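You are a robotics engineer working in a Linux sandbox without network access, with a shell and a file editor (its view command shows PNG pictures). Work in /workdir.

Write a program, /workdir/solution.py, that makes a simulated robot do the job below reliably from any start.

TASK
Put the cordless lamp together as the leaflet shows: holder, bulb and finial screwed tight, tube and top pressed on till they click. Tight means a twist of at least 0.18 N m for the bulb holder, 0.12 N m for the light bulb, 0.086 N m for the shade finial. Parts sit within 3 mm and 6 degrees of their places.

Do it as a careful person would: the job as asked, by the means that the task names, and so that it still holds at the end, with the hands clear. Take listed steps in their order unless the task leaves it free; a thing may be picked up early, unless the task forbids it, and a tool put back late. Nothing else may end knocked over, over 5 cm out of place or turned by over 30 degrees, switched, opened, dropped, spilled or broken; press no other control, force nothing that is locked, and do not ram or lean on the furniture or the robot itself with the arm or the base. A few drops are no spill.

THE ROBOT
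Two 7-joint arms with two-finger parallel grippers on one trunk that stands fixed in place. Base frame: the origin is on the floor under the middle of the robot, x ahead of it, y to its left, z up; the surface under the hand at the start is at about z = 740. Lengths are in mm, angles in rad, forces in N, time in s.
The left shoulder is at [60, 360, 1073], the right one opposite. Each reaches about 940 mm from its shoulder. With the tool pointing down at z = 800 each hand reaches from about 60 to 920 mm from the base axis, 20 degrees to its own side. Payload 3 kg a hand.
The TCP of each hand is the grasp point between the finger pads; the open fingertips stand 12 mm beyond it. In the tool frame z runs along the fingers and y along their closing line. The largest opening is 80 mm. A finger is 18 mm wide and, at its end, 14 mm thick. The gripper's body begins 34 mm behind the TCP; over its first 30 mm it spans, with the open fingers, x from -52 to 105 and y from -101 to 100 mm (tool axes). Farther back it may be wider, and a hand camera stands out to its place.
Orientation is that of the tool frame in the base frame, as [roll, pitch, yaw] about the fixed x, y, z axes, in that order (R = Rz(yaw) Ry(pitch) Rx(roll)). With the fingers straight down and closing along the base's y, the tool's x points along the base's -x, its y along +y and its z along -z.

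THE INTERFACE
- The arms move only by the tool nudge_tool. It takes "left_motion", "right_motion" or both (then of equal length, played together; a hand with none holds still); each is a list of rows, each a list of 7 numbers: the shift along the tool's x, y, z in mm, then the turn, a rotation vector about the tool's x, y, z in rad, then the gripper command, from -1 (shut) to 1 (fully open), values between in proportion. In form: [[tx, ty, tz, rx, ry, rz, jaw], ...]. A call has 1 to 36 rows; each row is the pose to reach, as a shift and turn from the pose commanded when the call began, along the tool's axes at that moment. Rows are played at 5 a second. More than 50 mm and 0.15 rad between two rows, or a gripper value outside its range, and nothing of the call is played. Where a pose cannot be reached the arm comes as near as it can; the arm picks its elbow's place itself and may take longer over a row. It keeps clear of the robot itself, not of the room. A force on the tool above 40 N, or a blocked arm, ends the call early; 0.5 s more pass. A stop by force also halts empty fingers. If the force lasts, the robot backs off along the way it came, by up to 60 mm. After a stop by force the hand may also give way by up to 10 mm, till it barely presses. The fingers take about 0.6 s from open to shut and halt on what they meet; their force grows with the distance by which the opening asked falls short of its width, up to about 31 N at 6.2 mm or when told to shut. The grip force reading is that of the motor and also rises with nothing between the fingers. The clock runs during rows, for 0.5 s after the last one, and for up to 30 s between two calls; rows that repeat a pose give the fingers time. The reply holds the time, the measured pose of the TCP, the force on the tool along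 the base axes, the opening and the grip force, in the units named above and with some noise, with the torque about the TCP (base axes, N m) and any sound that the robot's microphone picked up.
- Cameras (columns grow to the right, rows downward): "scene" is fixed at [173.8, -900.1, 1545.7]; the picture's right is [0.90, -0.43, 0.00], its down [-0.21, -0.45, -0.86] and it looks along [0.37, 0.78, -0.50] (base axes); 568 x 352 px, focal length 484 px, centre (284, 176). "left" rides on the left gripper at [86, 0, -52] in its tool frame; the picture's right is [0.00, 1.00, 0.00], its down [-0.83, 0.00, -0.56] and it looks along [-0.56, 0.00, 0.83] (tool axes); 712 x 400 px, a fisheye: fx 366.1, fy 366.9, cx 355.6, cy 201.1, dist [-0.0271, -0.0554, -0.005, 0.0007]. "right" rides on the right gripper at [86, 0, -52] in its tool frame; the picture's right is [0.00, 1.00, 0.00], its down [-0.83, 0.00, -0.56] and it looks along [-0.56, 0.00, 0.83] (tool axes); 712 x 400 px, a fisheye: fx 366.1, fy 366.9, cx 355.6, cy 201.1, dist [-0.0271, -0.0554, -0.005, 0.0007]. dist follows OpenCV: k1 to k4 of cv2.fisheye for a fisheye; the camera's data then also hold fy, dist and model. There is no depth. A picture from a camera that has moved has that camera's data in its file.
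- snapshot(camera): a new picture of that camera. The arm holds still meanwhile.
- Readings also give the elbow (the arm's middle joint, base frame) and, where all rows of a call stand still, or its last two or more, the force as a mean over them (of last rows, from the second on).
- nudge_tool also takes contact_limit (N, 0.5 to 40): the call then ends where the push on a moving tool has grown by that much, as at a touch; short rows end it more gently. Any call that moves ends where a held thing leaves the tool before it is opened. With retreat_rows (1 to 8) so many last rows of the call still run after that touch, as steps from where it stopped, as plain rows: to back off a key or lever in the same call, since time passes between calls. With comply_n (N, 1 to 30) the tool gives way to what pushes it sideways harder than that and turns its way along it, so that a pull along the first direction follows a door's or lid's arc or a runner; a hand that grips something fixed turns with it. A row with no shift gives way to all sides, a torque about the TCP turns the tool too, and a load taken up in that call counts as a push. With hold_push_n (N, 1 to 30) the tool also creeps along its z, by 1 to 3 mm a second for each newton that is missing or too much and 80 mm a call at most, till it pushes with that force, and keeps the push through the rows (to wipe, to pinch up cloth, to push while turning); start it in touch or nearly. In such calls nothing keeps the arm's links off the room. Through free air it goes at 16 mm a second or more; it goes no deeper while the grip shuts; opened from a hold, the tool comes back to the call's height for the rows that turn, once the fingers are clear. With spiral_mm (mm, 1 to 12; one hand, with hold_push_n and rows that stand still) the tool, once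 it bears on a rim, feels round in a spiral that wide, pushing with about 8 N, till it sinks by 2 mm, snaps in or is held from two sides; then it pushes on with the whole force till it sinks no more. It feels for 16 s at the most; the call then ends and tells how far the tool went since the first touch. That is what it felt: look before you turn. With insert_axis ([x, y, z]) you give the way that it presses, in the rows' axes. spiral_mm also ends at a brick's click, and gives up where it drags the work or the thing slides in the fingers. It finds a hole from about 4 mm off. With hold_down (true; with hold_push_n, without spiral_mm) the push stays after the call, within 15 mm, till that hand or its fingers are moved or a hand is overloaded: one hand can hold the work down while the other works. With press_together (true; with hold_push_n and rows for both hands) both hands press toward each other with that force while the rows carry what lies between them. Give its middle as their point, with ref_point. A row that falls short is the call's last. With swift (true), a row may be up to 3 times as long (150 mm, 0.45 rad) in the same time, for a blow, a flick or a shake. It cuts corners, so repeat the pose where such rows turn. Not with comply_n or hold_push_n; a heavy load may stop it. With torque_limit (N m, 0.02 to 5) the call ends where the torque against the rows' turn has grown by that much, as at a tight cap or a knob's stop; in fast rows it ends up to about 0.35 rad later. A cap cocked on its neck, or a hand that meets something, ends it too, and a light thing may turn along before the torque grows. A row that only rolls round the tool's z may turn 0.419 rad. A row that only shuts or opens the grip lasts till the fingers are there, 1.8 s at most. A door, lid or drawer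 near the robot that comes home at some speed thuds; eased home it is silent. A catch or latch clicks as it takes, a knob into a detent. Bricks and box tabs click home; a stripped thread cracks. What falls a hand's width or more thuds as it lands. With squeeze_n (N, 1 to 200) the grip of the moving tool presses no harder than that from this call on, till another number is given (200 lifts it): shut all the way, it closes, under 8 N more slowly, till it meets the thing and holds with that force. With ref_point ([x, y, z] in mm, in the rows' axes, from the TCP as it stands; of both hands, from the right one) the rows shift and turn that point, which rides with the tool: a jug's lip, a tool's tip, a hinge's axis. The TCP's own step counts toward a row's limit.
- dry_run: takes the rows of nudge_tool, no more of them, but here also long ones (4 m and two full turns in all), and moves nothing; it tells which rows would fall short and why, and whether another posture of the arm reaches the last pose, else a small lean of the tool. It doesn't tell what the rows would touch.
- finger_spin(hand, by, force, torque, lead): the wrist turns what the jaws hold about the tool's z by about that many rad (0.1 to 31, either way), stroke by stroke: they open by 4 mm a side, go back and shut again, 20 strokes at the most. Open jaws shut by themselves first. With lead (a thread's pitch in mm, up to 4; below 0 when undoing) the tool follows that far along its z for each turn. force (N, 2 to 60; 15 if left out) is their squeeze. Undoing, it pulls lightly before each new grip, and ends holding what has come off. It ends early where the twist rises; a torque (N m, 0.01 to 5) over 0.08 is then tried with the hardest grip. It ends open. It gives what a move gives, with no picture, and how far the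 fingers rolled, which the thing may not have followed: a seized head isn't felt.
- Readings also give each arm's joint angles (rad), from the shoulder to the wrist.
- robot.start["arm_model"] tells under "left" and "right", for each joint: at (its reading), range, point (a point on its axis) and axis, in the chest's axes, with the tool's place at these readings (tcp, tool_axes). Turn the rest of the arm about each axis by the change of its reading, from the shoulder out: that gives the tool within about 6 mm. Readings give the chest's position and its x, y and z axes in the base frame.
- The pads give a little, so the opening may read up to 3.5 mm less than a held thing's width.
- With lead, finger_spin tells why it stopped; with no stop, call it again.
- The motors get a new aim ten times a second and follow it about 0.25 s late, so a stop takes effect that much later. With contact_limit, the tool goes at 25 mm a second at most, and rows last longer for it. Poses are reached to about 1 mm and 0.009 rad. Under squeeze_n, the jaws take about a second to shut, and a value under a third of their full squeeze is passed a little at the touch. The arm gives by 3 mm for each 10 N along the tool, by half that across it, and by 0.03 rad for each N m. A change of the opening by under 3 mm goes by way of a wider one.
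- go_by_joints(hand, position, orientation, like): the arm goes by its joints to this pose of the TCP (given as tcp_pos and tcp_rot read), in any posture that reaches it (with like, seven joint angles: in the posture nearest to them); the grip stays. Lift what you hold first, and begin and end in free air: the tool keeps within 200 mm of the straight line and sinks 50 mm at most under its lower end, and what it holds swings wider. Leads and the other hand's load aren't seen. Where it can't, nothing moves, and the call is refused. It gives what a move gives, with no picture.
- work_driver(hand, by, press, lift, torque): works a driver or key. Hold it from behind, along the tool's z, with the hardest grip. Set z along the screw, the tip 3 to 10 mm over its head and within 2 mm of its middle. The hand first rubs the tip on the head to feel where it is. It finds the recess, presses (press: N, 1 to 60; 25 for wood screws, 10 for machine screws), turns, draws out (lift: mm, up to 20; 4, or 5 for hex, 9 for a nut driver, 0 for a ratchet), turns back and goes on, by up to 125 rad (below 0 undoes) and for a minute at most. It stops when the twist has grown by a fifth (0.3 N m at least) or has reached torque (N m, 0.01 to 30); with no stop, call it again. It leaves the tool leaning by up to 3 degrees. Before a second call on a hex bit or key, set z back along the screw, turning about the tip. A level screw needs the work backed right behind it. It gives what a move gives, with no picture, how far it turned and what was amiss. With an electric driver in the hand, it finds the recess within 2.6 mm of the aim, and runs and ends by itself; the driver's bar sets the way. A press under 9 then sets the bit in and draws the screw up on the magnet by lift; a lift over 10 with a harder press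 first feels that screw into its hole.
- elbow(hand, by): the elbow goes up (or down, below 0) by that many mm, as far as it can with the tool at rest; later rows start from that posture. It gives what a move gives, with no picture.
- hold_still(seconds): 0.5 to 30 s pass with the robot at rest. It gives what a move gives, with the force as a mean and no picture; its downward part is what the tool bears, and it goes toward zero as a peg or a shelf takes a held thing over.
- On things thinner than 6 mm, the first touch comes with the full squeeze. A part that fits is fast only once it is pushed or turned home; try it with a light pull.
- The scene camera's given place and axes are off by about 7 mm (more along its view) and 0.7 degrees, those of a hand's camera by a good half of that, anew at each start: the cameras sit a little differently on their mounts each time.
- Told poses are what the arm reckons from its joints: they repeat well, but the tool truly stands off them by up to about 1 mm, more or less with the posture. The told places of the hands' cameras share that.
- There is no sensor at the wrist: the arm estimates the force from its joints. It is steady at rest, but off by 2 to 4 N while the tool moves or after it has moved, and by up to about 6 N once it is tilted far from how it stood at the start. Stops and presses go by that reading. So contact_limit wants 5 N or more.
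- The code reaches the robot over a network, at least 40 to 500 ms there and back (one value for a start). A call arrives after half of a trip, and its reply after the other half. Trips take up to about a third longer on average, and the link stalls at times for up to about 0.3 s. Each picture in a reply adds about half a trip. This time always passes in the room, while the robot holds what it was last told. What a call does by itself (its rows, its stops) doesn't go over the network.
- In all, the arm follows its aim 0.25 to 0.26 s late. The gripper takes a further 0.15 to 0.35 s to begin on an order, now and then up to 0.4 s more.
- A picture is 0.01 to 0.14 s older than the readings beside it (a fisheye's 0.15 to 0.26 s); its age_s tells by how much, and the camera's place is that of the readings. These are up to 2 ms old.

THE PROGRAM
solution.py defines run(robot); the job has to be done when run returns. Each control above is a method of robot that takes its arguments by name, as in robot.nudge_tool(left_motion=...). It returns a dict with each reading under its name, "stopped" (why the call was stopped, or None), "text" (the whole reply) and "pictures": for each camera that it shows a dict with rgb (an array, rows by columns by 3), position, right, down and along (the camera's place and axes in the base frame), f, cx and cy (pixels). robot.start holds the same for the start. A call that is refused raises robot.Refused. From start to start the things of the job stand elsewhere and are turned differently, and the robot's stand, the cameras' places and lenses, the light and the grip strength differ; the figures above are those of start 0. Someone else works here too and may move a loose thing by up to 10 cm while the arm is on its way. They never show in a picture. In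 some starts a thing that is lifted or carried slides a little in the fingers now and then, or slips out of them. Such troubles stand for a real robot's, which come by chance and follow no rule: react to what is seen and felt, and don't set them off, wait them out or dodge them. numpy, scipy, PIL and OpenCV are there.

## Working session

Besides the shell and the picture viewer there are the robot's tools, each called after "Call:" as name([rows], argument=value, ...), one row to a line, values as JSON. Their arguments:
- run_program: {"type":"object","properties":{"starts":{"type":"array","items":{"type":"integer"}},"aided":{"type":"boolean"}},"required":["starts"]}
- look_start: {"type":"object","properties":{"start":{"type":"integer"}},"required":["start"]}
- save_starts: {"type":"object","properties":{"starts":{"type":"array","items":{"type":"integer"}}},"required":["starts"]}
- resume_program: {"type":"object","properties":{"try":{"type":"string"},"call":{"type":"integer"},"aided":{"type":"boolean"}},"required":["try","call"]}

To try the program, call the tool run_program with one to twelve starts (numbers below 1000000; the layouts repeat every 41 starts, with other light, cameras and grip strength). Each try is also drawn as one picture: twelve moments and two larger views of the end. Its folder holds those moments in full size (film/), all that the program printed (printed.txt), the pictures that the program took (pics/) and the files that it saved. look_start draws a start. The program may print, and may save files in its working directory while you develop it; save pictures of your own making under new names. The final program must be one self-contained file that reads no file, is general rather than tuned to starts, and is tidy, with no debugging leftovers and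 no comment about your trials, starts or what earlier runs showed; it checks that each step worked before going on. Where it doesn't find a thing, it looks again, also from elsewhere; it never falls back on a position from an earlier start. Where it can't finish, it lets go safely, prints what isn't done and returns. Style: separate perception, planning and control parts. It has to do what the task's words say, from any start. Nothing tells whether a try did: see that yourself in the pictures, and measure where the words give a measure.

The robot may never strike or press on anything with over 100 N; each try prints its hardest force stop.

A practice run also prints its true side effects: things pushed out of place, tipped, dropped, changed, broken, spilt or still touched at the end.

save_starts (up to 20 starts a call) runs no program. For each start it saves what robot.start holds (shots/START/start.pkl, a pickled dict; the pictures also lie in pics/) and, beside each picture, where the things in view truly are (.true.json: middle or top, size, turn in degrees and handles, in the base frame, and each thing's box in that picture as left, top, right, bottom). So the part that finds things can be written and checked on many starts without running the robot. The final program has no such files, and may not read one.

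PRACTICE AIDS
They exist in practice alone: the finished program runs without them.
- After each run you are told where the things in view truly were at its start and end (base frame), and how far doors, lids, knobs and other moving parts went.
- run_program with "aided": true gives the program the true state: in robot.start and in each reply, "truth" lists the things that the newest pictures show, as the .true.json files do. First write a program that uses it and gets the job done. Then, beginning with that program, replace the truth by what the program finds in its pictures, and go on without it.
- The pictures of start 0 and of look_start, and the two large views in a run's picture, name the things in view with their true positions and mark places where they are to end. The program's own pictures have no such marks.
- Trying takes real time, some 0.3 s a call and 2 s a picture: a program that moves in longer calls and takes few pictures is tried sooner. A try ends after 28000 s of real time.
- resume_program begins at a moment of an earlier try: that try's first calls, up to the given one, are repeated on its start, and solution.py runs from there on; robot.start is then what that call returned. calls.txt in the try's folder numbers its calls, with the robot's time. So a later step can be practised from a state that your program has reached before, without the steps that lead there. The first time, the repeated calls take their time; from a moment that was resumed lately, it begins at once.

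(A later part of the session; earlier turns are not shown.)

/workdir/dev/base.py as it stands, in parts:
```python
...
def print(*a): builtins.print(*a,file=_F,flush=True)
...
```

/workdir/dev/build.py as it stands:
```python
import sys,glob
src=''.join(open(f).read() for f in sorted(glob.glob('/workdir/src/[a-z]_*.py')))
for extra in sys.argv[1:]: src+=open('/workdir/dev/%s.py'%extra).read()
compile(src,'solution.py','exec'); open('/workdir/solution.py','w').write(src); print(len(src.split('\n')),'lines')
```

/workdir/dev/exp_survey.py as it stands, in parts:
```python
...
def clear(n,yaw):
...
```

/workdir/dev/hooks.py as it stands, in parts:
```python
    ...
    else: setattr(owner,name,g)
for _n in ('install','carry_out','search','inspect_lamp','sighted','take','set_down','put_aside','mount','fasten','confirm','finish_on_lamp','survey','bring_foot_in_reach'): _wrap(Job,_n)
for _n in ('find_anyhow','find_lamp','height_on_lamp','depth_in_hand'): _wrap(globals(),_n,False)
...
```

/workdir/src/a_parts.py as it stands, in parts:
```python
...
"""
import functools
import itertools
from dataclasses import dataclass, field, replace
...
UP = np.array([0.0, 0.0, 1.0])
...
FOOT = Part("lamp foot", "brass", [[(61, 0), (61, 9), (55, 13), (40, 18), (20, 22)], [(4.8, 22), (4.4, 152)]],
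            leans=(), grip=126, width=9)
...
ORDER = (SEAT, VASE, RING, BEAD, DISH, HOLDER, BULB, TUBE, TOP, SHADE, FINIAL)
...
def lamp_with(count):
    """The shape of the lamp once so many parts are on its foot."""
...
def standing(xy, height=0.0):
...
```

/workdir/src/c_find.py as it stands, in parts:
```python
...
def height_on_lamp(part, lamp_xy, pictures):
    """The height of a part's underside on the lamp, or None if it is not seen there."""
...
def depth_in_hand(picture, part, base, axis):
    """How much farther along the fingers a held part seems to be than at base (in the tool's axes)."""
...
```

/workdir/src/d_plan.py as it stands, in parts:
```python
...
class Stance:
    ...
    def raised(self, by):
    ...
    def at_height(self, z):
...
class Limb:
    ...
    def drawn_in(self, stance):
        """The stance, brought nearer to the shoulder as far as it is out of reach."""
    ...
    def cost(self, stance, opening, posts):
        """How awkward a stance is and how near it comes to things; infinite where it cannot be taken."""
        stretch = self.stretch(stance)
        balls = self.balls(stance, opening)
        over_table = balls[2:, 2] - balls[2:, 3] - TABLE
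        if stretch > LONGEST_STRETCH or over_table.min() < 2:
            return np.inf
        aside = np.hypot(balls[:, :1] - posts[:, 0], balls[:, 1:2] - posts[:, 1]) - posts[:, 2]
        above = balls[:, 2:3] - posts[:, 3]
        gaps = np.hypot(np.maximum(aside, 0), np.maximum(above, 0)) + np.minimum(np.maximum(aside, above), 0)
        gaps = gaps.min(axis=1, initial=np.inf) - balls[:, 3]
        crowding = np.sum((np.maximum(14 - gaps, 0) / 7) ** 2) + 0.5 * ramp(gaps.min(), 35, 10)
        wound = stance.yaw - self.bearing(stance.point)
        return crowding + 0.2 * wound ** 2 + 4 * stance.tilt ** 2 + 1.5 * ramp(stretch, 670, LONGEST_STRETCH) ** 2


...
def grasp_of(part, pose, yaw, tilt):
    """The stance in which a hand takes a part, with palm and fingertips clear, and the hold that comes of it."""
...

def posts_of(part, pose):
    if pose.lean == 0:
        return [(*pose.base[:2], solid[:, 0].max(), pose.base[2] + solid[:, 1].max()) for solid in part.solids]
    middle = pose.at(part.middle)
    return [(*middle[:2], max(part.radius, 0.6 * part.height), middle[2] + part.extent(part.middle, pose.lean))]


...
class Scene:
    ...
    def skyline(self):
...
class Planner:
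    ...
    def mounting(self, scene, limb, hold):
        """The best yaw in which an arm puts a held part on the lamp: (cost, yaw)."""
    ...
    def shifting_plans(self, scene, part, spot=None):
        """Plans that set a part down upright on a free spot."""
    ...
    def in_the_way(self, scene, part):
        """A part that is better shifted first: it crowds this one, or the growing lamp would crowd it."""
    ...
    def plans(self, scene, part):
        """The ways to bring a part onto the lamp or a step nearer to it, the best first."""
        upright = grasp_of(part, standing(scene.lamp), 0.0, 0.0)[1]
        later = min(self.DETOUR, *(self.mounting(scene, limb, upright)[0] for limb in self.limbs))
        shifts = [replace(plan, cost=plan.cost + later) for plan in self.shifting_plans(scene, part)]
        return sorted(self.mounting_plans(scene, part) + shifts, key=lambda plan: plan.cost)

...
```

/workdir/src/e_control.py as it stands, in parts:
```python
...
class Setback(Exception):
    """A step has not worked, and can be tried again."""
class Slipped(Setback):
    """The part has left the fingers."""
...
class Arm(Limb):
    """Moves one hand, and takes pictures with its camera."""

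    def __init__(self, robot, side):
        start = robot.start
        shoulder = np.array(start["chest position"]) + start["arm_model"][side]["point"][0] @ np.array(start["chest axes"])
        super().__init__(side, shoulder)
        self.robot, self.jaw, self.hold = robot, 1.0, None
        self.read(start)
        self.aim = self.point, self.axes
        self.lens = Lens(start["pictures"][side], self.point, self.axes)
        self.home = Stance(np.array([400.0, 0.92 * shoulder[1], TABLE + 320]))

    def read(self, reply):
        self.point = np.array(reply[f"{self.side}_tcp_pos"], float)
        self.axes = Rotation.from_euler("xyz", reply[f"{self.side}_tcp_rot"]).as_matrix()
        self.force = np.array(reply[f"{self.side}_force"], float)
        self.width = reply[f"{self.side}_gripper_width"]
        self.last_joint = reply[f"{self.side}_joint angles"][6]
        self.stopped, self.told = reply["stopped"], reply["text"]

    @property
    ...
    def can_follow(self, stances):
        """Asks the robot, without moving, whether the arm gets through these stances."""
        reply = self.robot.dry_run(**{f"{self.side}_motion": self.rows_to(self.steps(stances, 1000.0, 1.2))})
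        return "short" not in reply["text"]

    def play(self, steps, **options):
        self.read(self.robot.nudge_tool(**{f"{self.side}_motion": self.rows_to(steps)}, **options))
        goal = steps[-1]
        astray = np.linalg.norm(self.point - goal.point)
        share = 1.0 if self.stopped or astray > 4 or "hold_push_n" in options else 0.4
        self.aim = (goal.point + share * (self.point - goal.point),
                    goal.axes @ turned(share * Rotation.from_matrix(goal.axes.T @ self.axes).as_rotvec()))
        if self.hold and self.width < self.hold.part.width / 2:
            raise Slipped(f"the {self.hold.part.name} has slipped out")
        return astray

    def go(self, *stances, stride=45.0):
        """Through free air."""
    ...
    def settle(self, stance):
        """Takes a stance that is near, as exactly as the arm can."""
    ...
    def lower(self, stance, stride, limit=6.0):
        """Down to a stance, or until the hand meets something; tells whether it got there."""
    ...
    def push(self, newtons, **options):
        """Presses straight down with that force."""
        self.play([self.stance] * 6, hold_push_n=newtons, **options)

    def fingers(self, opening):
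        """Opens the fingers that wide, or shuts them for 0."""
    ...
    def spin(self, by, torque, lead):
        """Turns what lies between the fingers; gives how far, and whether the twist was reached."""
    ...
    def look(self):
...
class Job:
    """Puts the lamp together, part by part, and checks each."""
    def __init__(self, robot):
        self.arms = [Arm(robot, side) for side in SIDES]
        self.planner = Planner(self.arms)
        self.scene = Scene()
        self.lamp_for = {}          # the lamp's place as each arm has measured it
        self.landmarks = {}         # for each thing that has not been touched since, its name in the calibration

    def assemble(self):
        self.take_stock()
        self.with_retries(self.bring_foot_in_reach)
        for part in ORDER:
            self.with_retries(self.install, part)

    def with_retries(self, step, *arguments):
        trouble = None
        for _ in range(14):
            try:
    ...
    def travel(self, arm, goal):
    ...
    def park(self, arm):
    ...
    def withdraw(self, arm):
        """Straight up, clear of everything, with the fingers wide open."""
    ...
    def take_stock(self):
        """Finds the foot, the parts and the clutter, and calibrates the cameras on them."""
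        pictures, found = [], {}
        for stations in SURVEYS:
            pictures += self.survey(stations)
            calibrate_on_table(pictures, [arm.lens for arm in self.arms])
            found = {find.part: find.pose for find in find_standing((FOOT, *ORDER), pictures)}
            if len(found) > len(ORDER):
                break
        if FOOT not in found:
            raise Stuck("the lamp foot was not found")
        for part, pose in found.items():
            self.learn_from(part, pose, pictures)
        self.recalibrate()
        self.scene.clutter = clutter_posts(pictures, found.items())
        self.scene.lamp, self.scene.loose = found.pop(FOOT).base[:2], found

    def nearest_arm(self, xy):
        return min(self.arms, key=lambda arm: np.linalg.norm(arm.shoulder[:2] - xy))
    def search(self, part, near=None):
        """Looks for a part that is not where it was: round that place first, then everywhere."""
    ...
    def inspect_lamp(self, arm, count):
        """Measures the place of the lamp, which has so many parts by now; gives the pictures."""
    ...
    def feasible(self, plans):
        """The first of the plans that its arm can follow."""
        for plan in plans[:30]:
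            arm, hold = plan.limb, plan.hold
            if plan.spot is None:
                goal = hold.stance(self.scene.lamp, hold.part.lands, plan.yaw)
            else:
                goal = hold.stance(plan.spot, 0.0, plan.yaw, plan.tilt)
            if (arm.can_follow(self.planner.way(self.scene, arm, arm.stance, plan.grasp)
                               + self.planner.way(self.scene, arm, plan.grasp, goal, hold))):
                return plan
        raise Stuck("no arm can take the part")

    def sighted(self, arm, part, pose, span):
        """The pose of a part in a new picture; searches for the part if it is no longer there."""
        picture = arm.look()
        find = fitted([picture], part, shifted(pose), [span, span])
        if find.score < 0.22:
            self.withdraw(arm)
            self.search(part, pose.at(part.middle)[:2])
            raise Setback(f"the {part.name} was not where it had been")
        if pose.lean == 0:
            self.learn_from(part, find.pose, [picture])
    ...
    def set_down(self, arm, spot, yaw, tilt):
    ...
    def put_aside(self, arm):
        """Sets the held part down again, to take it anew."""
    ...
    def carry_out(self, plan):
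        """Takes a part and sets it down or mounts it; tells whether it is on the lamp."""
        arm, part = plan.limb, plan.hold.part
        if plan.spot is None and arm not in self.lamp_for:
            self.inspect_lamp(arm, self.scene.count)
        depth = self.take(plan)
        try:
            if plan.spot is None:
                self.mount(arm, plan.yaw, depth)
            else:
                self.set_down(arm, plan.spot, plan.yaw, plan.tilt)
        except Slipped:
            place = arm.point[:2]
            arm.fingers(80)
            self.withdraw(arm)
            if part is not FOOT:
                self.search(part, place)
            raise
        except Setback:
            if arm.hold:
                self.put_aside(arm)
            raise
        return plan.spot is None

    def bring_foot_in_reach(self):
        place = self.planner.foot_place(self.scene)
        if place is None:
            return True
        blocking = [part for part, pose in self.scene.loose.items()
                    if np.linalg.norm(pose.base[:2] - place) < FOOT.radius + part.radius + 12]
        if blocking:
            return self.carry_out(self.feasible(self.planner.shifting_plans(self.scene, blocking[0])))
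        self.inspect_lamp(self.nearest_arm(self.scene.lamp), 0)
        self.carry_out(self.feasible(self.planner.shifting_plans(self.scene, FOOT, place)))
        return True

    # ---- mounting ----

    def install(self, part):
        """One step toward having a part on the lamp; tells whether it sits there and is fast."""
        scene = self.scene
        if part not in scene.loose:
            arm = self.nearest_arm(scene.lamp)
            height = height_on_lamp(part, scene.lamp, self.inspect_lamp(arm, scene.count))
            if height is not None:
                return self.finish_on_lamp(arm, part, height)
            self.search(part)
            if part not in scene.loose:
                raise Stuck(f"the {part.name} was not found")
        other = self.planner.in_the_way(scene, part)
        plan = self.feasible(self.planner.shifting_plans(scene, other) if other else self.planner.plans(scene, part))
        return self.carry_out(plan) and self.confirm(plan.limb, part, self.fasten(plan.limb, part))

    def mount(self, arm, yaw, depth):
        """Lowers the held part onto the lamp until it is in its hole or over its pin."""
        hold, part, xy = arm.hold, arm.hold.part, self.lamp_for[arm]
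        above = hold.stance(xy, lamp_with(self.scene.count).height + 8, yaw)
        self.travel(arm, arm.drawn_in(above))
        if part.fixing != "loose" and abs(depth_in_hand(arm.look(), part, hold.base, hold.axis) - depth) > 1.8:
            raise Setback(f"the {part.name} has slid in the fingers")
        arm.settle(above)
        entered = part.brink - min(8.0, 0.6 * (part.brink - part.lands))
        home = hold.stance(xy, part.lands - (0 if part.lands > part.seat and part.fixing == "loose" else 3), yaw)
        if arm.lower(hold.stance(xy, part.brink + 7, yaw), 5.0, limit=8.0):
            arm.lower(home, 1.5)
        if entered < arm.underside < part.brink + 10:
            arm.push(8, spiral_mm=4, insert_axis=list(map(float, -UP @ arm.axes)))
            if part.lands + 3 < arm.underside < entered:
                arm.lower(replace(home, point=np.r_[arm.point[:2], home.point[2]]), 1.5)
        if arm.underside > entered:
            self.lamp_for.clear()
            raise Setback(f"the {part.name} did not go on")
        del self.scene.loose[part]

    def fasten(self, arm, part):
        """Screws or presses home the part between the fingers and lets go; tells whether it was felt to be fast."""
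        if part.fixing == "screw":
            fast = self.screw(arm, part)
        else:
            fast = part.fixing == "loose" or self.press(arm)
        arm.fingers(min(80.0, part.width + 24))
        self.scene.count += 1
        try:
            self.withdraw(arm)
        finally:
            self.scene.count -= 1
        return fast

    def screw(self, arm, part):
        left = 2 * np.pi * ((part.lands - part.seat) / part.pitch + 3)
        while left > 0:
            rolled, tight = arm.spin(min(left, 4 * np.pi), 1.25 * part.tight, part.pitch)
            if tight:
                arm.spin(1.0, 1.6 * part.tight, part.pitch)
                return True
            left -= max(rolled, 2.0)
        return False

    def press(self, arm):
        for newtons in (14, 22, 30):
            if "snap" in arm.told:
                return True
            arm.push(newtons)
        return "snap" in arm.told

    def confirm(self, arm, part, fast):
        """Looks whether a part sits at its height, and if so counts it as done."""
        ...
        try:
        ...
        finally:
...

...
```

```bash
cd /workdir && grep -n -i -B1 -A5 "push" runs/009*/out.txt runs/009*/printed.txt runs/010*/out.txt runs/010*/printed.txt 2>/dev/null | cut -c1-300 | head -90
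```

```text
runs/009_start13/printed.txt-36-   TRUTH opal tube [678.0, -50.0, 927.0] [882.0, 972.0] yaw 63.0 tilt 0
runs/009_start13/printed.txt:37:[385.6] right go [677.9 -50.4 957.4] {'hold_push_n': 8} -> [678.  -50.3 957.4] F [-0.4, -2.5, 7.9] T [-0.29, 0.41, 0.19] w 49.2 41.1 None []
runs/009_start13/printed.txt-38-   TRUTH opal tube [678.0, -50.0, 927.0] [882.0, 972.0] yaw 63.0 tilt 0
runs/009_start13/printed.txt:39:[387.9] right go [678.  -50.3 957.4] {'hold_push_n': 12} -> [678.  -50.3 957.3] F [-1.6, -3.0, 11.2] T [-0.33, 0.42, 0.18] w 49.2 40.8 None []
runs/009_start13/printed.txt-40-   TRUTH opal tube [678.0, -50.0, 927.0] [882.0, 972.0] yaw 63.0 tilt 0
runs/009_start13/printed.txt:41:[390.1] right go [678.  -50.3 957.3] {'hold_push_n': 16} -> [678.1 -50.2 957.3] F [-3.2, -3.2, 15.1] T [-0.35, 0.38, 0.19] w 49.2 41.0 None []
runs/009_start13/printed.txt-42-   TRUTH opal tube [678.0, -50.0, 927.0] [882.0, 972.0] yaw 63.0 tilt 0
runs/009_start13/printed.txt:43:[392.3] right go [678.1 -50.2 957.3] {'hold_push_n': 20} -> [678.3 -50.1 957.3] F [-5.7, -4.0, 19.7] T [-0.38, 0.37, 0.2] w 49.2 41.0 None []
runs/009_start13/printed.txt-44-   TRUTH opal tube [678.0, -50.0, 927.0] [882.0, 972.0] yaw 63.0 tilt 0
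runs/009_start13/printed.txt:45:[394.5] right go [678.3 -50.1 957.3] {'hold_push_n': 25} -> [678.4 -50.1 957.3] F [-5.0, -4.0, 23.5] T [-0.33, 0.36, 0.18] w 49.2 41.0 None []
runs/009_start13/printed.txt-46-   TRUTH opal tube [679.0, -50.0, 927.0] [882.0, 972.0] yaw 63.0 tilt 0
runs/009_start13/printed.txt:47:[396.7] right go [678.4 -50.1 957.3] {'hold_push_n': 30} -> [678.9 -50.1 957.1] F [-7.4, -4.9, 29.4] T [-0.28, 0.27, 0.19] w 49.2 40.6 None []
runs/009_start13/printed.txt-48-   TRUTH opal tube [679.0, -50.0, 927.0] [882.0, 972.0] yaw 63.0 tilt 0
runs/009_start13/printed.txt-49-[397.9] right go [678.9 -50.1 962.1] {} -> [678.9 -50.1 957.1] F [-5.1, -3.2, 21.6] T [-0.25, 0.17, 0.15] w 49.2 40.4 None []
runs/009_start13/printed.txt-50-[399.5] right grip 80 {} -> [679.4 -49.7 956.4] F [0.6, -1.8, 0.5] T [-0.08, 0.2, 0.05] w 80.0 0.0 None []
runs/009_start13/printed.txt-51-[400.7] right go [ 678.9  -50.1 1022.1] {} -> [ 678.8  -49.9 1004.5] F [1.3, -0.7, 1.1] T [-0.09, 0.12, 0.19] w 80.0 0.0 None []
runs/009_start13/printed.txt-52-   TRUTH opal tube [679.0, -50.0, 927.0] [882.0, 972.0] yaw 63.0 tilt 0
--
runs/009_start13/printed.txt-62-   TRUTH studded top [678.0, -50.0, 988.0] [966.0, 1011.0] yaw -84.0 tilt 1
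runs/009_start13/printed.txt:63:[423.1] right go [677.6 -50.2 980.9] {'hold_push_n': 8} -> [678.2 -49.9 980.5] F [-1.5, -1.5, 8.2] T [-0.21, 0.07, 0.11] w 50.5 40.7 None []
runs/009_start13/printed.txt-64-   TRUTH studded top [679.0, -50.0, 988.0] [966.0, 1011.0] yaw -84.0 tilt 1
runs/009_start13/printed.txt:65:[425.2] right go [678.2 -49.9 980.5] {'hold_push_n': 12} -> [678.2 -50.3 979.3] F [-0.2, -1.9, 12.2] T [-0.48, 0.22, 0.14] w 50.5 40.0 None ['heard: snap']
runs/009_start13/printed.txt-66-   TRUTH studded top [679.0, -50.0, 987.0] [965.0, 1009.0] yaw -84.0 tilt 0
runs/009_start13/printed.txt:67:[427.4] right go [678.2 -50.3 979.3] {'hold_push_n': 16} -> [678.3 -50.3 979.3] F [-1.9, -1.9, 15.2] T [-0.51, 0.19, 0.09] w 50.5 40.9 None []
runs/009_start13/printed.txt-68-   TRUTH studded top [679.0, -50.0, 987.0] [965.0, 1009.0] yaw -84.0 tilt 0
runs/009_start13/printed.txt:69:[429.6] right go [678.3 -50.3 979.3] {'hold_push_n': 20} -> [678.4 -50.2 979.3] F [-3.5, -4.0, 19.7] T [-0.38, 0.21, 0.06] w 50.5 41.0 None []
runs/009_start13/printed.txt-70-   TRUTH studded top [679.0, -50.0, 987.0] [965.0, 1009.0] yaw -84.0 tilt 0
runs/009_start13/printed.txt:71:[431.8] right go [678.4 -50.2 979.3] {'hold_push_n': 25} -> [678.5 -50.2 979.2] F [-3.5, -5.0, 23.9] T [-0.2, 0.15, 0.08] w 50.5 41.1 None []
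runs/009_start13/printed.txt-72-   TRUTH studded top [679.0, -50.0, 987.0] [965.0, 1009.0] yaw -84.0 tilt 0
runs/009_start13/printed.txt:73:[434.0] right go [678.5 -50.2 979.2] {'hold_push_n': 30} -> [678.4 -50.  978.8] F [-4.0, -4.5, 29.0] T [-0.21, 0.35, 0.11] w 50.5 40.7 None []
runs/009_start13/printed.txt-74-   TRUTH studded top [679.0, -50.0, 987.0] [965.0, 1009.0] yaw -84.0 tilt 0
runs/009_start13/printed.txt-75-[435.2] right go [678.4 -50.  983.8] {} -> [678.4 -50.  978.8] F [-1.6, -3.4, 21.5] T [-0.18, 0.3, 0.1] w 50.5 40.8 None []
runs/009_start13/printed.txt-76-[437.2] right grip 80 {} -> [678.2 -50.1 978.8] F [0.7, -0.7, 0.3] T [-0.09, 0.23, 0.11] w 80.0 0.1 None []
runs/009_start13/printed.txt-77-[438.4] right go [ 678.4  -50.  1043.8] {} -> [ 678.5  -50.1 1025.6] F [1.9, 0.0, -0.3] T [-0.21, 0.25, 0.09] w 80.0 0.0 None []
runs/009_start13/printed.txt-78-   TRUTH studded top [679.0, -50.0, 987.0] [965.0, 1009.0] yaw -84.0 tilt 0
--
runs/010_start13/printed.txt-14-   TRUTH lamp shade [675.0, -52.0, 973.0] [918.0, 1028.0] yaw 171.0 tilt 0
runs/010_start13/printed.txt:15:[465.1] right go [ 679.3  -50.3 1028.1] {'hold_push_n': 8, 'spiral_mm': 4} -> [ 681.6  -49.  1000.9] F [-0.2, -0.8, 1.4] T [-0.03, 0.07, 0.12] w 20.7 40.9 stopped in row 2 (right hand): it sank and bears again, or is held from two sides; the commanded pose is now the 
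runs/010_start13/printed.txt-16-   TRUTH lamp shade [678.0, -51.0, 946.0] [892.0, 1000.0] yaw 171.0 tilt 0
runs/010_start13/printed.txt-17-[466.5] right grip 50 {} -> [ 681.5  -49.  1000.9] F [0.1, -0.8, 0.6] T [-0.06, 0.11, 0.1] w 49.8 0.1 None []
runs/010_start13/printed.txt-18-[467.7] right go [ 681.6  -49.  1050.9] {} -> [ 681.1  -49.3 1050.6] F [0.8, -1.7, -1.1] T [0.05, 0.19, 0.08] w 49.8 0.1 None []
runs/010_start13/printed.txt-19-   TRUTH lamp shade [678.0, -51.0, 946.0] [892.0, 1000.0] yaw 171.0 tilt 0
runs/010_start13/printed.txt-20-[469.4] right go [ 681.1  -49.3 1070. ] {} -> [ 681.7  -49.3 1070.4] F [0.5, -2.3, 0.3] T [0.17, 0.25, 0.04] w 79.6 0.1 None []
```

```bash
cd /workdir && python3 - <<'EOF'
import re
p='src/e_control.py'; s=open(p).read()
def rep(a,b):
    global s
    assert s.count(a)==1,(s.count(a),a)
    s=s.replace(a,b)
rep('return "short" not in reply["text"]','return "every row is in reach" in reply["text"]')
rep('''        self.robot, self.jaw, self.hold = robot, 1.0, None
''','''        self.robot, self.jaw, self.hold, self.clicks = robot, 1.0, None, 0
''')
rep('''        self.stopped, self.told = reply["stopped"], reply["text"]
''','''        self.stopped = reply["stopped"]
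        self.clicks += any(sound in str(reply.get("heard")) for sound in ("snap", "click"))
''')
rep('''        """Presses straight down with that force."""
        self.play([self.stance] * 6, hold_push_n=newtons, **options)
''','''        """Presses straight down with that force, and eases off again."""
        self.play([self.stance] * 6, hold_push_n=newtons, **options)
        if self.force[2] > 6:
            self.play([self.stance.raised(self.GIVE * self.force[2])])
''')
rep('''    """Moves one hand, and takes pictures with its camera."""
''','''    """Moves one hand, and takes pictures with its camera."""
    GIVE = 0.6          # mm by which the arm yields to each newton that it presses with
''')
rep('''        self.landmarks = {}         # for each thing that has not been touched since, its name in the calibration

    def assemble(self):
        self.take_stock()
        self.with_retries(self.bring_foot_in_reach)
        for part in ORDER:
            self.with_retries(self.install, part)
''','''        self.landmarks = {}         # for each thing that has not been touched since, its name in the calibration
        self.fast = set()           # the parts that were felt to be tight or heard to click
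        self.done = []              # the parts that were also seen in their places

    def assemble(self):
        self.with_retries(self.take_stock)
        self.with_retries(self.bring_foot_in_reach)
        for part in ORDER:
            self.with_retries(self.install, part)
            self.done.append(part)
''')
rep('''        self.scene.lamp, self.scene.loose = found.pop(FOOT).base[:2], found
''','''        self.scene.lamp, self.scene.loose = found.pop(FOOT).base[:2], found
        return True
''')
i=s.index('    # ---- mounting ----')
s=s[:i]+'''    # ---- mounting ----

    def install(self, part):
        """One step toward having a part on the lamp; tells whether it sits there and is fast."""
        scene = self.scene
        if part in scene.loose:
            other = self.planner.in_the_way(scene, part)
            plan = self.feasible(self.planner.shifting_plans(scene, other) if other else self.planner.plans(scene, part))
            self.carry_out(plan)
            if plan.spot is not None:
                return False
            arm = plan.limb
        else:
            arm = min(self.arms, key=lambda arm: self.planner.mounting(scene, arm, upright_hold(part))[0])
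        height = self.height_of(arm, part)
        if height is None:
            self.search(part)
            raise Setback(f"the {part.name} is not on the lamp")
        if height < part.seat + 3 and (part in self.fast or part.fixing == "loose"):
            return True
        self.seat_again(arm, part, height)
        raise Setback(f"the {part.name} does not sit fast in its place")

    def height_of(self, arm, part):
        """Looks at the lamp; gives the height of a part on it, or None if it is not there."""
        self.scene.count = ORDER.index(part) + 1
        height = height_on_lamp(part, self.scene.lamp, self.inspect_lamp(arm, self.scene.count))
        if height is None:
            self.scene.count -= 1
            self.fast.discard(part)
        return height

    def mount(self, arm, yaw, depth):
        """Brings the held part over the lamp and puts it on."""
        hold, part = arm.hold, arm.hold.part
        above = hold.stance(self.lamp_for[arm], lamp_with(self.scene.count).height + 8, yaw)
        self.travel(arm, arm.drawn_in(above))
        if part.fixing != "loose" and abs(depth_in_hand(arm.look(), part, hold.base, hold.axis) - depth) > 1.8:
            raise Setback(f"the {part.name} has slid in the fingers")
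        arm.settle(above)
        arm.clicks = 0
        self.insert(arm, self.lamp_for[arm], yaw)
        del self.scene.loose[part]
        self.scene.count += 1
        self.fasten(arm, part)

    def insert(self, arm, xy, yaw):
        """Lowers the held part until it is in its hole or over its pin."""
        hold, part = arm.hold, arm.hold.part
        entered = part.brink - min(8.0, 0.6 * (part.brink - part.lands))
        home = hold.stance(xy, part.lands - (0 if part.lands > part.seat and part.fixing == "loose" else 3), yaw)
        if arm.lower(hold.stance(xy, part.brink + 7, yaw), 5.0, limit=8.0):
            arm.lower(home, 1.5)
        if entered < arm.underside < part.brink + 10:
            arm.push(8, spiral_mm=4, insert_axis=list(map(float, -UP @ arm.axes)))
            if part.lands + 3 < arm.underside < entered:
                arm.lower(replace(home, point=np.r_[arm.point[:2], home.point[2]]), 1.5)
        if arm.underside > entered:
            self.lamp_for.clear()
            raise Setback(f"the {part.name} did not go on")

    def fasten(self, arm, part):
        """Screws or presses home the part between the fingers, and lets go."""
        arm.hold = None
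        if self.screw(arm, part) if part.fixing == "screw" else part.fixing == "click" and self.press(arm):
            self.fast.add(part)
        arm.fingers(min(80.0, part.width + 24))
        self.withdraw(arm)

    def screw(self, arm, part):
        """Turns a part until it is tight; tells whether it became so."""
        left = 2 * np.pi * ((part.lands - part.seat) / part.pitch + 3)
        while left > 0:
            rolled, tight = arm.spin(min(left, 4 * np.pi), 1.25 * part.tight, part.pitch)
            if tight:
                arm.spin(1.0, 1.6 * part.tight, part.pitch)
                return True
            left -= max(rolled, 2.0)
        return False

    def press(self, arm):
        """Presses harder and harder until a click is heard; tells whether it was."""
        for newtons in (14, 22, 30):
            if not arm.clicks:
                arm.push(newtons)
        return arm.clicks > 0

    def seat_again(self, arm, part, height):
        """Grips a part that is on the lamp but not home, and fastens it anew."""
        hold = upright_hold(part)
        stance = hold.stance(self.lamp_for[arm], max(height, part.lands if part.fixing == "loose" else 0.0),
                             self.planner.mounting(self.scene, arm, hold)[1])
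        above = arm.drawn_in(stance.at_height(self.scene.skyline() + 20))
        self.travel(arm, above)
        arm.jaw, arm.clicks = hold.opening / 40 - 1.0, 0
        arm.settle(above)
        if not arm.lower(stance, 4.0):
            return self.withdraw(arm)
        arm.fingers(0)
        if part in self.fast and part.fixing == "screw":
            arm.spin(-2 * np.pi, 2 * part.tight, -part.pitch)
        elif part.fixing == "loose":
            arm.lower(stance.raised(part.lands - max(height, part.lands)), 1.5)
        self.fast.discard(part)
        return self.fasten(arm, part)

    def let_go(self):
        """Sets down whatever is still held, and takes both hands away."""
        for arm in self.arms:
            with contextlib.suppress(Setback, Stuck):
                if arm.hold:
                    self.put_aside(arm)
                arm.fingers(80)
                self.park(arm)


def run(robot):
    job = Job(robot)
    try:
        job.assemble()
        print("The lamp is together.")
    except (Stuck, robot.Refused) as trouble:
        print(f"Not done: {', '.join(part.name for part in ORDER if part not in job.done)} ({trouble}).")
    job.let_go()
'''
rep('''        """Takes a part and sets it down or mounts it; tells whether it is on the lamp."""''','''        """Takes a part, and sets it down or mounts it."""''')
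rep('''        try:
            if plan.spot is None:
                self.mount(arm, plan.yaw, depth)
            else:
                self.set_down(arm, plan.spot, plan.yaw, plan.tilt)
        except Slipped:
            place = arm.point[:2]
            arm.fingers(80)
            self.withdraw(arm)
            if part is not FOOT:
                self.search(part, place)
            raise
        except Setback:
            if arm.hold:
                self.put_aside(arm)
            raise
        return plan.spot is None
''','''        try:
            try:
                if plan.spot is None:
                    self.mount(arm, plan.yaw, depth)
                else:
                    self.set_down(arm, plan.spot, plan.yaw, plan.tilt)
            except Setback:
                if arm.hold:
                    self.put_aside(arm)
                raise
        except Slipped:
            place = arm.point[:2]
            self.withdraw(arm)
            if part is not FOOT:
                self.search(part, place)
            raise
''')
rep('''            raise Slipped(f"the {self.hold.part.name} has slipped out")''','''            part, self.hold = self.hold.part, None
            raise Slipped(f"the {part.name} has slipped out")''')
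rep('''            return self.carry_out(self.feasible(self.planner.shifting_plans(self.scene, blocking[0])))
''','''            self.carry_out(self.feasible(self.planner.shifting_plans(self.scene, blocking[0])))
            return False
''')
open(p,'w').write(s)

p='src/d_plan.py'; s=open(p).read()
rep('''def posts_of(part, pose):''','''def upright_hold(part):
    return grasp_of(part, standing((0, 0)), 0.0, 0.0)[1]


def posts_of(part, pose):''')
rep('''        upright = grasp_of(part, standing(scene.lamp), 0.0, 0.0)[1]
        later = min(self.DETOUR, *(self.mounting(scene, limb, upright)[0] for limb in self.limbs))''','''        later = min(self.DETOUR, *(self.mounting(scene, limb, upright_hold(part))[0] for limb in self.limbs))''')
rep("4 * stance.tilt ** 2","4 * stance.tilt ** 2 + 1.5 * abs(stance.tilt)")
open(p,'w').write(s)
p='src/a_parts.py'; s=open(p).read()
rep("import functools\n","import contextlib\nimport functools\n")
open(p,'w').write(s)
p='dev/hooks.py'; s=open(p).read()
rep("'confirm','finish_on_lamp'","'height_of','seat_again','insert','let_go'")
open(p,'w').write(s)
EOF
python3 dev/build.py hooks; grep -h "heard" runs/009*/printed.txt | head -3 | cut -c1-300; grep -n "finger_spin\|fingers rolled" runs/007*/printed.txt | head -5 | cut -c1-600
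```

```text
1573 lines
[383.4] right go [677.61 -50.16 954.3 ] {'contact_limit': 6} -> [677.9 -50.4 957.4] F [2.1, -0.9, 0.3] T [-0.24, 0.2, 0.18] w 49.2 41.3 stopped in row 14 (right hand): the force on the tool changed by as much as was asked; the commanded pose now lies on the row's line, as far along as the tool got [
[425.2] right go [678.2 -49.9 980.5] {'hold_push_n': 12} -> [678.2 -50.3 979.3] F [-0.2, -1.9, 12.2] T [-0.48, 0.22, 0.14] w 50.5 40.0 None ['heard: snap']
13:[161.2] left finger_spin {'hand': 'left', 'by': 6.28, 'force': 20, 'torque': 0.25, 'lead': 1.0} -> [678.1 -50.2 911.6] F [-1.6, -0.9, -0.7] T [0.14, -0.3, 0.01] w 42.6 0.0 None ['fingers rolled: 6.283', 'strokes: 3']
38:fingers rolled: 6.283
40:[189.9] left finger_spin {'hand': 'left', 'by': 6.28, 'force': 20, 'torque': 0.25, 'lead': 1.0} -> [678.1 -49.8 909.8] F [-1.6, 0.1, 0.7] T [-0.01, -0.15, 0.05] w 42.6 0.1 None ['fingers rolled: 6.283', 'strokes: 3']
65:fingers rolled: 6.283
67:[218.2] left finger_spin {'hand': 'left', 'by': 6.28, 'force': 20, 'torque': 0.25, 'lead': 1.0} -> [677.7 -50.  909. ] F [-0.9, -1.4, -1.3] T [0.26, -0.19, -0.08] w 42.6 0.1 None ['fingers rolled: 6.283', 'strokes: 3']
```

Call:
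run_program(starts=[13,3], aided=true)

```text
start 13: the program ran to its end; ended at 172 s after 106 calls; force stops 1, the hardest at 40 N; side effects: none; picture: runs/014_start13/film.png
truly, at the start (base frame, mm): seat disc middle [481.0, -127.0, 747.0], turned 140.0 degrees; pear vase middle [554.0, 226.0, 769.0], turned 123.0 degrees; spacer ring middle [841.0, 282.0, 745.0], turned 31.0 degrees; round bead middle [604.0, 108.0, 757.0], turned -61.0 degrees; gallery dish middle [650.0, 355.0, 747.0], turned -22.0 degrees; lamp shade middle [709.0, -347.0, 794.0], turned 144.0 degrees; bulb holder middle [643.0, 209.0, 756.0], turned -72.0 degrees; light bulb middle [495.0, -208.0, 770.0], turned 139.0 degrees; opal tube middle [650.0, -173.0, 785.0], turned 6.0 degrees; studded top middle [427.0, -376.0, 762.0], turned -108.0 degrees; shade finial middle [389.0, -206.0, 754.0], turned -97.0 degrees; lamp foot middle [678.0, -50.0, 816.0], turned -90.0 degrees; leaflet middle [937.0, -50.0, 873.0], turned -90.0 degrees
truly, at the end (base frame, mm): seat disc middle [678.0, -50.0, 768.0], turned -132.0 degrees; pear vase middle [554.0, 226.0, 769.0], turned 123.0 degrees; spacer ring middle [841.0, 282.0, 745.0], turned 31.0 degrees; round bead middle [604.0, 108.0, 757.0], turned -61.0 degrees; gallery dish middle [650.0, 355.0, 747.0], turned -22.0 degrees; lamp shade middle [709.0, -347.0, 794.0], turned 144.0 degrees; bulb holder middle [643.0, 209.0, 756.0], turned -72.0 degrees; light bulb middle [495.0, -208.0, 770.0], turned 139.0 degrees; opal tube middle [650.0, -173.0, 785.0], turned 6.0 degrees; studded top middle [427.0, -376.0, 762.0], turned -108.0 degrees; shade finial middle [389.0, -206.0, 754.0], turned -97.0 degrees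; espresso cup middle [660.0, -550.0, 768.0], turned -90.0 degrees
Not done: seat disc, pear vase, spacer ring, round bead, gallery dish, bulb holder, light bulb, opal tube, studded top, lamp shade, shade finial (no arm can take the part).

start 3: the program ran to its end; ended at 834 s after 543 calls; force stops 0; side effects: none; picture: runs/014_start3/film.png
truly, at the start (base frame, mm): seat disc middle [465.0, 275.0, 747.0], turned 16.0 degrees; pear vase middle [637.0, 320.0, 769.0], turned -27.0 degrees; spacer ring middle [778.0, 178.0, 745.0], turned 70.0 degrees; round bead middle [740.0, 300.0, 757.0], turned 121.0 degrees; gallery dish middle [650.0, 196.0, 747.0], turned 178.0 degrees; lamp shade middle [750.0, -327.0, 794.0], turned -167.0 degrees; bulb holder middle [547.0, 8.0, 756.0], turned 79.0 degrees; light bulb middle [583.0, -241.0, 770.0], turned -2.0 degrees; opal tube middle [480.0, 58.0, 785.0], turned 35.0 degrees; studded top middle [441.0, -355.0, 762.0], turned 10.0 degrees; shade finial middle [720.0, -181.0, 754.0], turned -123.0 degrees; lamp foot middle [678.0, 0.0, 816.0], turned -90.0 degrees; espresso cup middle [660.0, -500.0, 768.0], turned -90.0 degrees
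truly, at the end (base frame, mm): seat disc middle [678.0, 0.0, 768.0], turned 58.0 degrees; pear vase middle [678.0, 0.0, 804.0], turned -55.0 degrees; spacer ring middle [678.0, -1.0, 838.0], turned 53.0 degrees; round bead middle [678.0, 0.0, 861.0], turned 95.0 degrees; gallery dish middle [678.0, 0.0, 885.0], turned 161.0 degrees; lamp shade middle [439.0, 241.0, 794.0], turned -51.0 degrees; bulb holder middle [678.0, -1.0, 898.0], turned 9.0 degrees; light bulb middle [684.0, -261.0, 757.0], turned -58.0 degrees; opal tube middle [480.0, 58.0, 785.0], turned 35.0 degrees; studded top middle [441.0, -355.0, 762.0], turned 10.0 degrees; shade finial middle [720.0, -181.0, 754.0], turned -123.0 degrees; espresso cup middle [660.0, -500.0, 768.0], turned -90.0 degrees; espresso spoon middle [557.0, -587.0, 755.0], turned -90.0 degrees; espresso spoon middle [593.0, -587.0, 755.0], turned -90.0 degrees
Not done: light bulb, opal tube, studded top, lamp shade, shade finial (the light bulb was not where it had been).
```

```bash
cd /workdir; cut -c1-230 runs/014_start13/out.txt | sed -n 25,175p
```

```text
  49.0 #30        . r 10  [ 664.2 -113.4  937.2] F [-1.1, 0.1, 0.3] w 80.0 0.2  
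  49.0 #31        = find_lamp 0 [3] [677.2 -50.7] -> [677.3 -50.6] TRUTH [678.0, -50.0] z[740.0, 892.0] tilt0
  49.0 #31      = inspect_lamp  -> [3] TRUTH [678.0, -50.0] z[740.0, 892.0] tilt0
  49.0 #31      > take plan(seat disc right c1.5 <[ 479.5 -127.2  755.1] y-61 t-8> -> None y27 t-8)
  54.2 #32        . r 21  [ 479.2 -126.8  890.8] F [-0.5, 1.0, 0.0] w 80.0 0.0  
  55.3 #33        . r 2  [ 479.3 -127.9  853.5] F [0.6, 0.4, -0.2] w 80.0 0.0  
  55.3 #33        > sighted right seat disc <[ 479.5 -127.2  740. ] lean 0 head 0> 12
  55.3 #34        = sighted  -> <[ 480.9 -127.5  740. ] lean 0 head 0> TRUTH [481.0, -127.0] z[740.0, 753.0] tilt0
  56.7 #35        . r 3  [ 480.7 -127.3  782.5] F [-0.6, -1.7, 0.3] w 80.0 0.0  
  56.7 #35        > sighted right seat disc <[ 480.9 -127.5  740. ] lean 0 head 0> 5
  56.7 #36        = sighted  -> <[ 481.4 -127.4  740. ] lean 0 head 0> TRUTH [481.0, -127.0] z[740.0, 753.0] tilt0
  58.5 #37        . r 2  [ 481.3 -127.8  773.1] F [-0.4, -1.2, 1.5] w 76.0 0.1  
  59.8 #38        . r 3 {'contact_limit': 8.0} [ 481.1 -128.   755.1] F [-1.1, -0.3, 0.7] w 76.0 0.1  
  61.5 #39        . r 1  [ 481.5 -127.5  755.2] F [-0.1, -1.0, 1.6] w 52.8 40.9  
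  61.5 #40        = depth_in_hand seat disc [ 2.3  0.  15. ] [-0.1  0.  -1. ] -> 1.14 TRUTH [481.0, -127.0] z[740.0, 753.0] tilt0
  61.5 #40      = take  -> 1.14 
  61.5 #40      > mount right 0.46 1.14
  66.0 #41        . r 18  [678.6 -49.9 914.8] F [-0.3, -0.8, 1.2] w 52.8 40.4  
  67.0 #42        . r 2  [677.7 -51.  914.5] F [-0.5, -1.2, -0.3] w 52.8 40.2  
  68.0 #43        . r 2  [676.9 -50.  915.6] F [1.0, -1.6, 0.7] w 52.8 40.9  
  69.0 #44        . r 2  [677.8 -51.  915.3] F [-0.1, 0.1, -0.2] w 52.8 40.5  
  69.0 #44        > insert right [677.3 -50.6] 0.46
  70.0 #45          . r 1 {'contact_limit': 8.0} [677.5 -50.1 914.4] F [-1.0, -0.2, 0.6] w 52.8 41.2  
  75.9 #46          . r 35 {'contact_limit': 6.0} [678.  -50.3 879.3] F [2.1, 0.0, 0.9] w 52.8 40.8 STOP:stopped in row 27 (right hand): the force on the tool changed by as mu 
  78.7 #47          . r 11 {'contact_limit': 6.0} [677.6 -50.4 864.2] F [5.0, -0.8, 2.0] w 52.8 40.6  
  78.7 #47        > fasten right seat disc
  80.5 #48          . r 1  [676.5 -50.6 863. ] F [0.2, -0.4, 0.4] w 75.8 0.0  ['heard: thud']
  82.1 #49          . r 5  [676.6 -50.7 928.8] F [-0.5, -0.8, 0.9] w 75.8 0.0  
  83.4 #50          . r 1  [676.7 -50.7 928.8] F [-0.1, 0.4, 1.7] w 80.0 0.0  
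  83.4 #50    > height_of right seat disc
  83.4 #50      > inspect_lamp right 1
  86.0 #51        . r 10  [619.2 -23.1 936.4] F [0.4, -1.3, 0.5] w 80.0 0.0  
  90.2 #53        . r 17  [ 664.3 -113.2  936.9] F [0.5, -0.5, 1.6] w 80.0 0.2  
  90.2 #54        = find_lamp 1 [2] [677.3 -50.6] -> [677.4 -50.6] TRUTH [678.0, -50.0] z[740.0, 892.0] tilt0
  90.2 #54      = inspect_lamp  -> [2] TRUTH [678.0, -50.0] z[740.0, 892.0] tilt0
  90.2 #54      = height_on_lamp seat disc [677.3 -50.6] [2] -> None TRUTH [678.0, -50.0] z[762.0, 775.0] tilt0
  90.2 #54    > search seat disc
  90.2 #54      > survey 
  93.9 #55        . r 14  [ 400.1 -330.8 1060.6] F [-0.3, -1.0, 1.1] w 80.0 0.0  
  95.3 #56        . l 4  [ 400.5  299.9 1060. ] F [-0.5, -0.7, 0.1] w 80.0 0.0  
  98.5 #58        . l 12  [ 639.7  129.  1060.2] F [-0.2, -2.8, -1.3] w 80.0 0.1  
 103.3 #60        . l 20  [ 639.9  330.1 1060.2] F [-1.3, -0.7, -1.6] w 80.0 0.1  
 106.7 #62        . l 13  [ 639.8  279.7 1059.8] F [-1.1, -1.1, -0.3] w 80.0 0.1  
 108.9 #64        . l 7  [ 519.8  149.5 1060.1] F [-2.5, -0.5, -0.5] w 80.0 0.0  
 111.3 #66        . l 8  [ 400.2  331.4 1060.1] F [-0.6, -0.7, -0.1] w 80.0 0.0  
 112.7 #67        . r 4  [ 400.  -300.7 1060.6] F [1.3, 0.0, -0.1] w 80.0 0.0  
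 115.9 #69        . r 12  [ 640.6 -330.4 1059.3] F [0.4, -1.3, 1.0] w 80.0 0.0  
 120.7 #71        . r 20  [ 640.4  -29.7 1060.1] F [0.5, -0.5, 0.0] w 80.0 0.2  
 124.0 #73        . r 12  [ 639.5 -230.7 1060. ] F [0.4, -0.2, 0.3] w 80.0 0.1  
 126.5 #75        . r 9  [ 520.3  -29.2 1060.2] F [-0.7, -0.6, 2.2] w 80.0 0.0  
 126.5 #76      = survey  -> [10] 
 126.5 #76      = find_anyhow seat disc [10] [11] -> seat disc <[ 875.8 -210.6  766.9] lean 90 head -1> 0.36 TRUTH [678.0, -50.0] z[762.0, 775.0] tilt0
 130.4 #77      . r 12  [ 833.9 -168.5  936.9] F [-0.4, -2.9, 0.7] w 80.0 0.0  
 133.2 #79      . r 10  [ 818.7 -222.1  937. ] F [1.5, -1.3, 0.5] w 80.0 0.1  
 136.0 #81      . r 10  [ 851.1 -267.2  937. ] F [0.7, -1.2, 0.1] w 80.0 0.0  
 136.0 #82      = find_anyhow seat disc [3] [11] -> None TRUTH [678.0, -50.0] z[762.0, 775.0] tilt0
 136.0 #82    ! install Setback the seat disc is not on the lamp
 136.0 #82  > install seat disc
 136.0 #83    .dry every row is in reach
 136.0 #83    > carry_out plan(seat disc right c122.8 <[ 889.8 -210.7  766.9] y-1 t-28> -> [460.  80.] y48 t-32)
 136.0 #83      > take plan(seat disc right c122.8 <[ 889.8 -210.7  766.9] y-1 t-28> -> [460.  80.] y48 t-32)
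 140.6 #84        . r 12  [ 889.7 -211.   893.4] F [2.1, -1.2, 1.6] w 80.0 0.0  
 140.6 #84        > sighted right seat disc <[ 875.8 -210.6  766.9] lean 90 head -1> 12
 140.6 #85        = sighted  -> <[ 876.8 -199.9  766.9] lean 90 head -1> TRUTH [678.0, -50.0] z[762.0, 775.0] tilt0
 142.0 #86        . r 3  [ 892.3 -199.8  839.5] F [-0.8, 0.2, 0.5] w 80.0 0.2 STOP:stopped in row 3 (right hand): the force on the tool passed its limit  
 142.0 #86        ! take Setback the right arm did not get through
 142.0 #86      ! carry_out Setback the right arm did not get through
 142.0 #86    ! install Setback the right arm did not get through
 142.0 #86  > install seat disc
 142.0 #87    .dry every row is in reach
 142.0 #87    > carry_out plan(seat disc right c122.8 <[ 889.8 -210.7  766.9] y-1 t-28> -> [460.  80.] y48 t-32)
 142.0 #87      > take plan(seat disc right c122.8 <[ 889.8 -210.7  766.9] y-1 t-28> -> [460.  80.] y48 t-32)
 144.6 #88        . r 6  [ 889.2 -210.7  893.9] F [0.4, -1.2, 0.1] w 80.0 0.0  
 144.6 #88        > sighted right seat disc <[ 875.8 -210.6  766.9] lean 90 head -1> 12
 146.3 #90          . r 4  [ 889.3 -211.   933.9] F [0.4, -0.5, 0.9] w 80.0 0.2  
 147.1 #91          . r 1  [ 889.4 -211.   933.8] F [0.3, -0.5, 0.5] w 80.0 0.1  
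 147.1 #91          > search seat disc [ 881.6 -210.6]
 149.7 #92            . r 10  [ 834.  -168.4  937.1] F [-0.6, -0.2, 1.9] w 80.0 0.0  
 152.6 #94            . r 10  [ 819.3 -221.8  937.5] F [0.0, -1.0, 1.2] w 80.0 0.1  
 155.3 #96            . r 10  [ 851.1 -266.8  937.2] F [0.4, -0.2, -0.2] w 80.0 0.0  
 155.3 #97            = find_anyhow seat disc [3] [11] -> seat disc <[ 681.5 -473.9  766.9] lean 90 head -162> 0.33 TRUTH [678.0, -50.0] z[762.0, 775.0] tilt0
 160.7 #98            . r 20  [ 646.2 -418.4  937.6] F [0.1, -1.1, -0.4] w 80.0 0.0  
 163.5 #100            . r 10  [ 612.9 -464.1  937.2] F [0.9, -0.3, 0.5] w 80.0 0.0  
 166.3 #102            . r 10  [ 627.6 -518.1  936.9] F [0.1, -1.7, 0.7] w 80.0 0.1  
 166.3 #103            = find_anyhow seat disc [3] [11] -> seat disc <[ 906.8 -177.8  766.9] lean 90 head -107> 0.67 TRUTH [678.0, -50.0] z[762.0, 775.0] tilt0
 166.3 #103          ! sighted Setback the seat disc was not where it had been
 166.3 #103        ! take Setback the seat disc was not where it had been
 166.3 #103      ! carry_out Setback the seat disc was not where it had been
 166.3 #103    ! install Setback the seat disc was not where it had been
 166.3 #103  > install seat disc
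 166.3 #103    ! install Stuck no arm can take the part
 166.3 #103  > let_go 
 168.2 #104    . l 1  [ 399.5  331.2 1059.4] F [-1.7, -1.4, 0.1] w 80.0 0.1  
 169.0 #105    . r 1  [ 627.6 -518.   936.9] F [-0.1, -0.5, 1.5] w 80.0 0.0  
 171.8 #106    . r 11  [ 399.4 -331.1 1060. ] F [-0.6, -0.3, -0.4] w 80.0 0.1  
```

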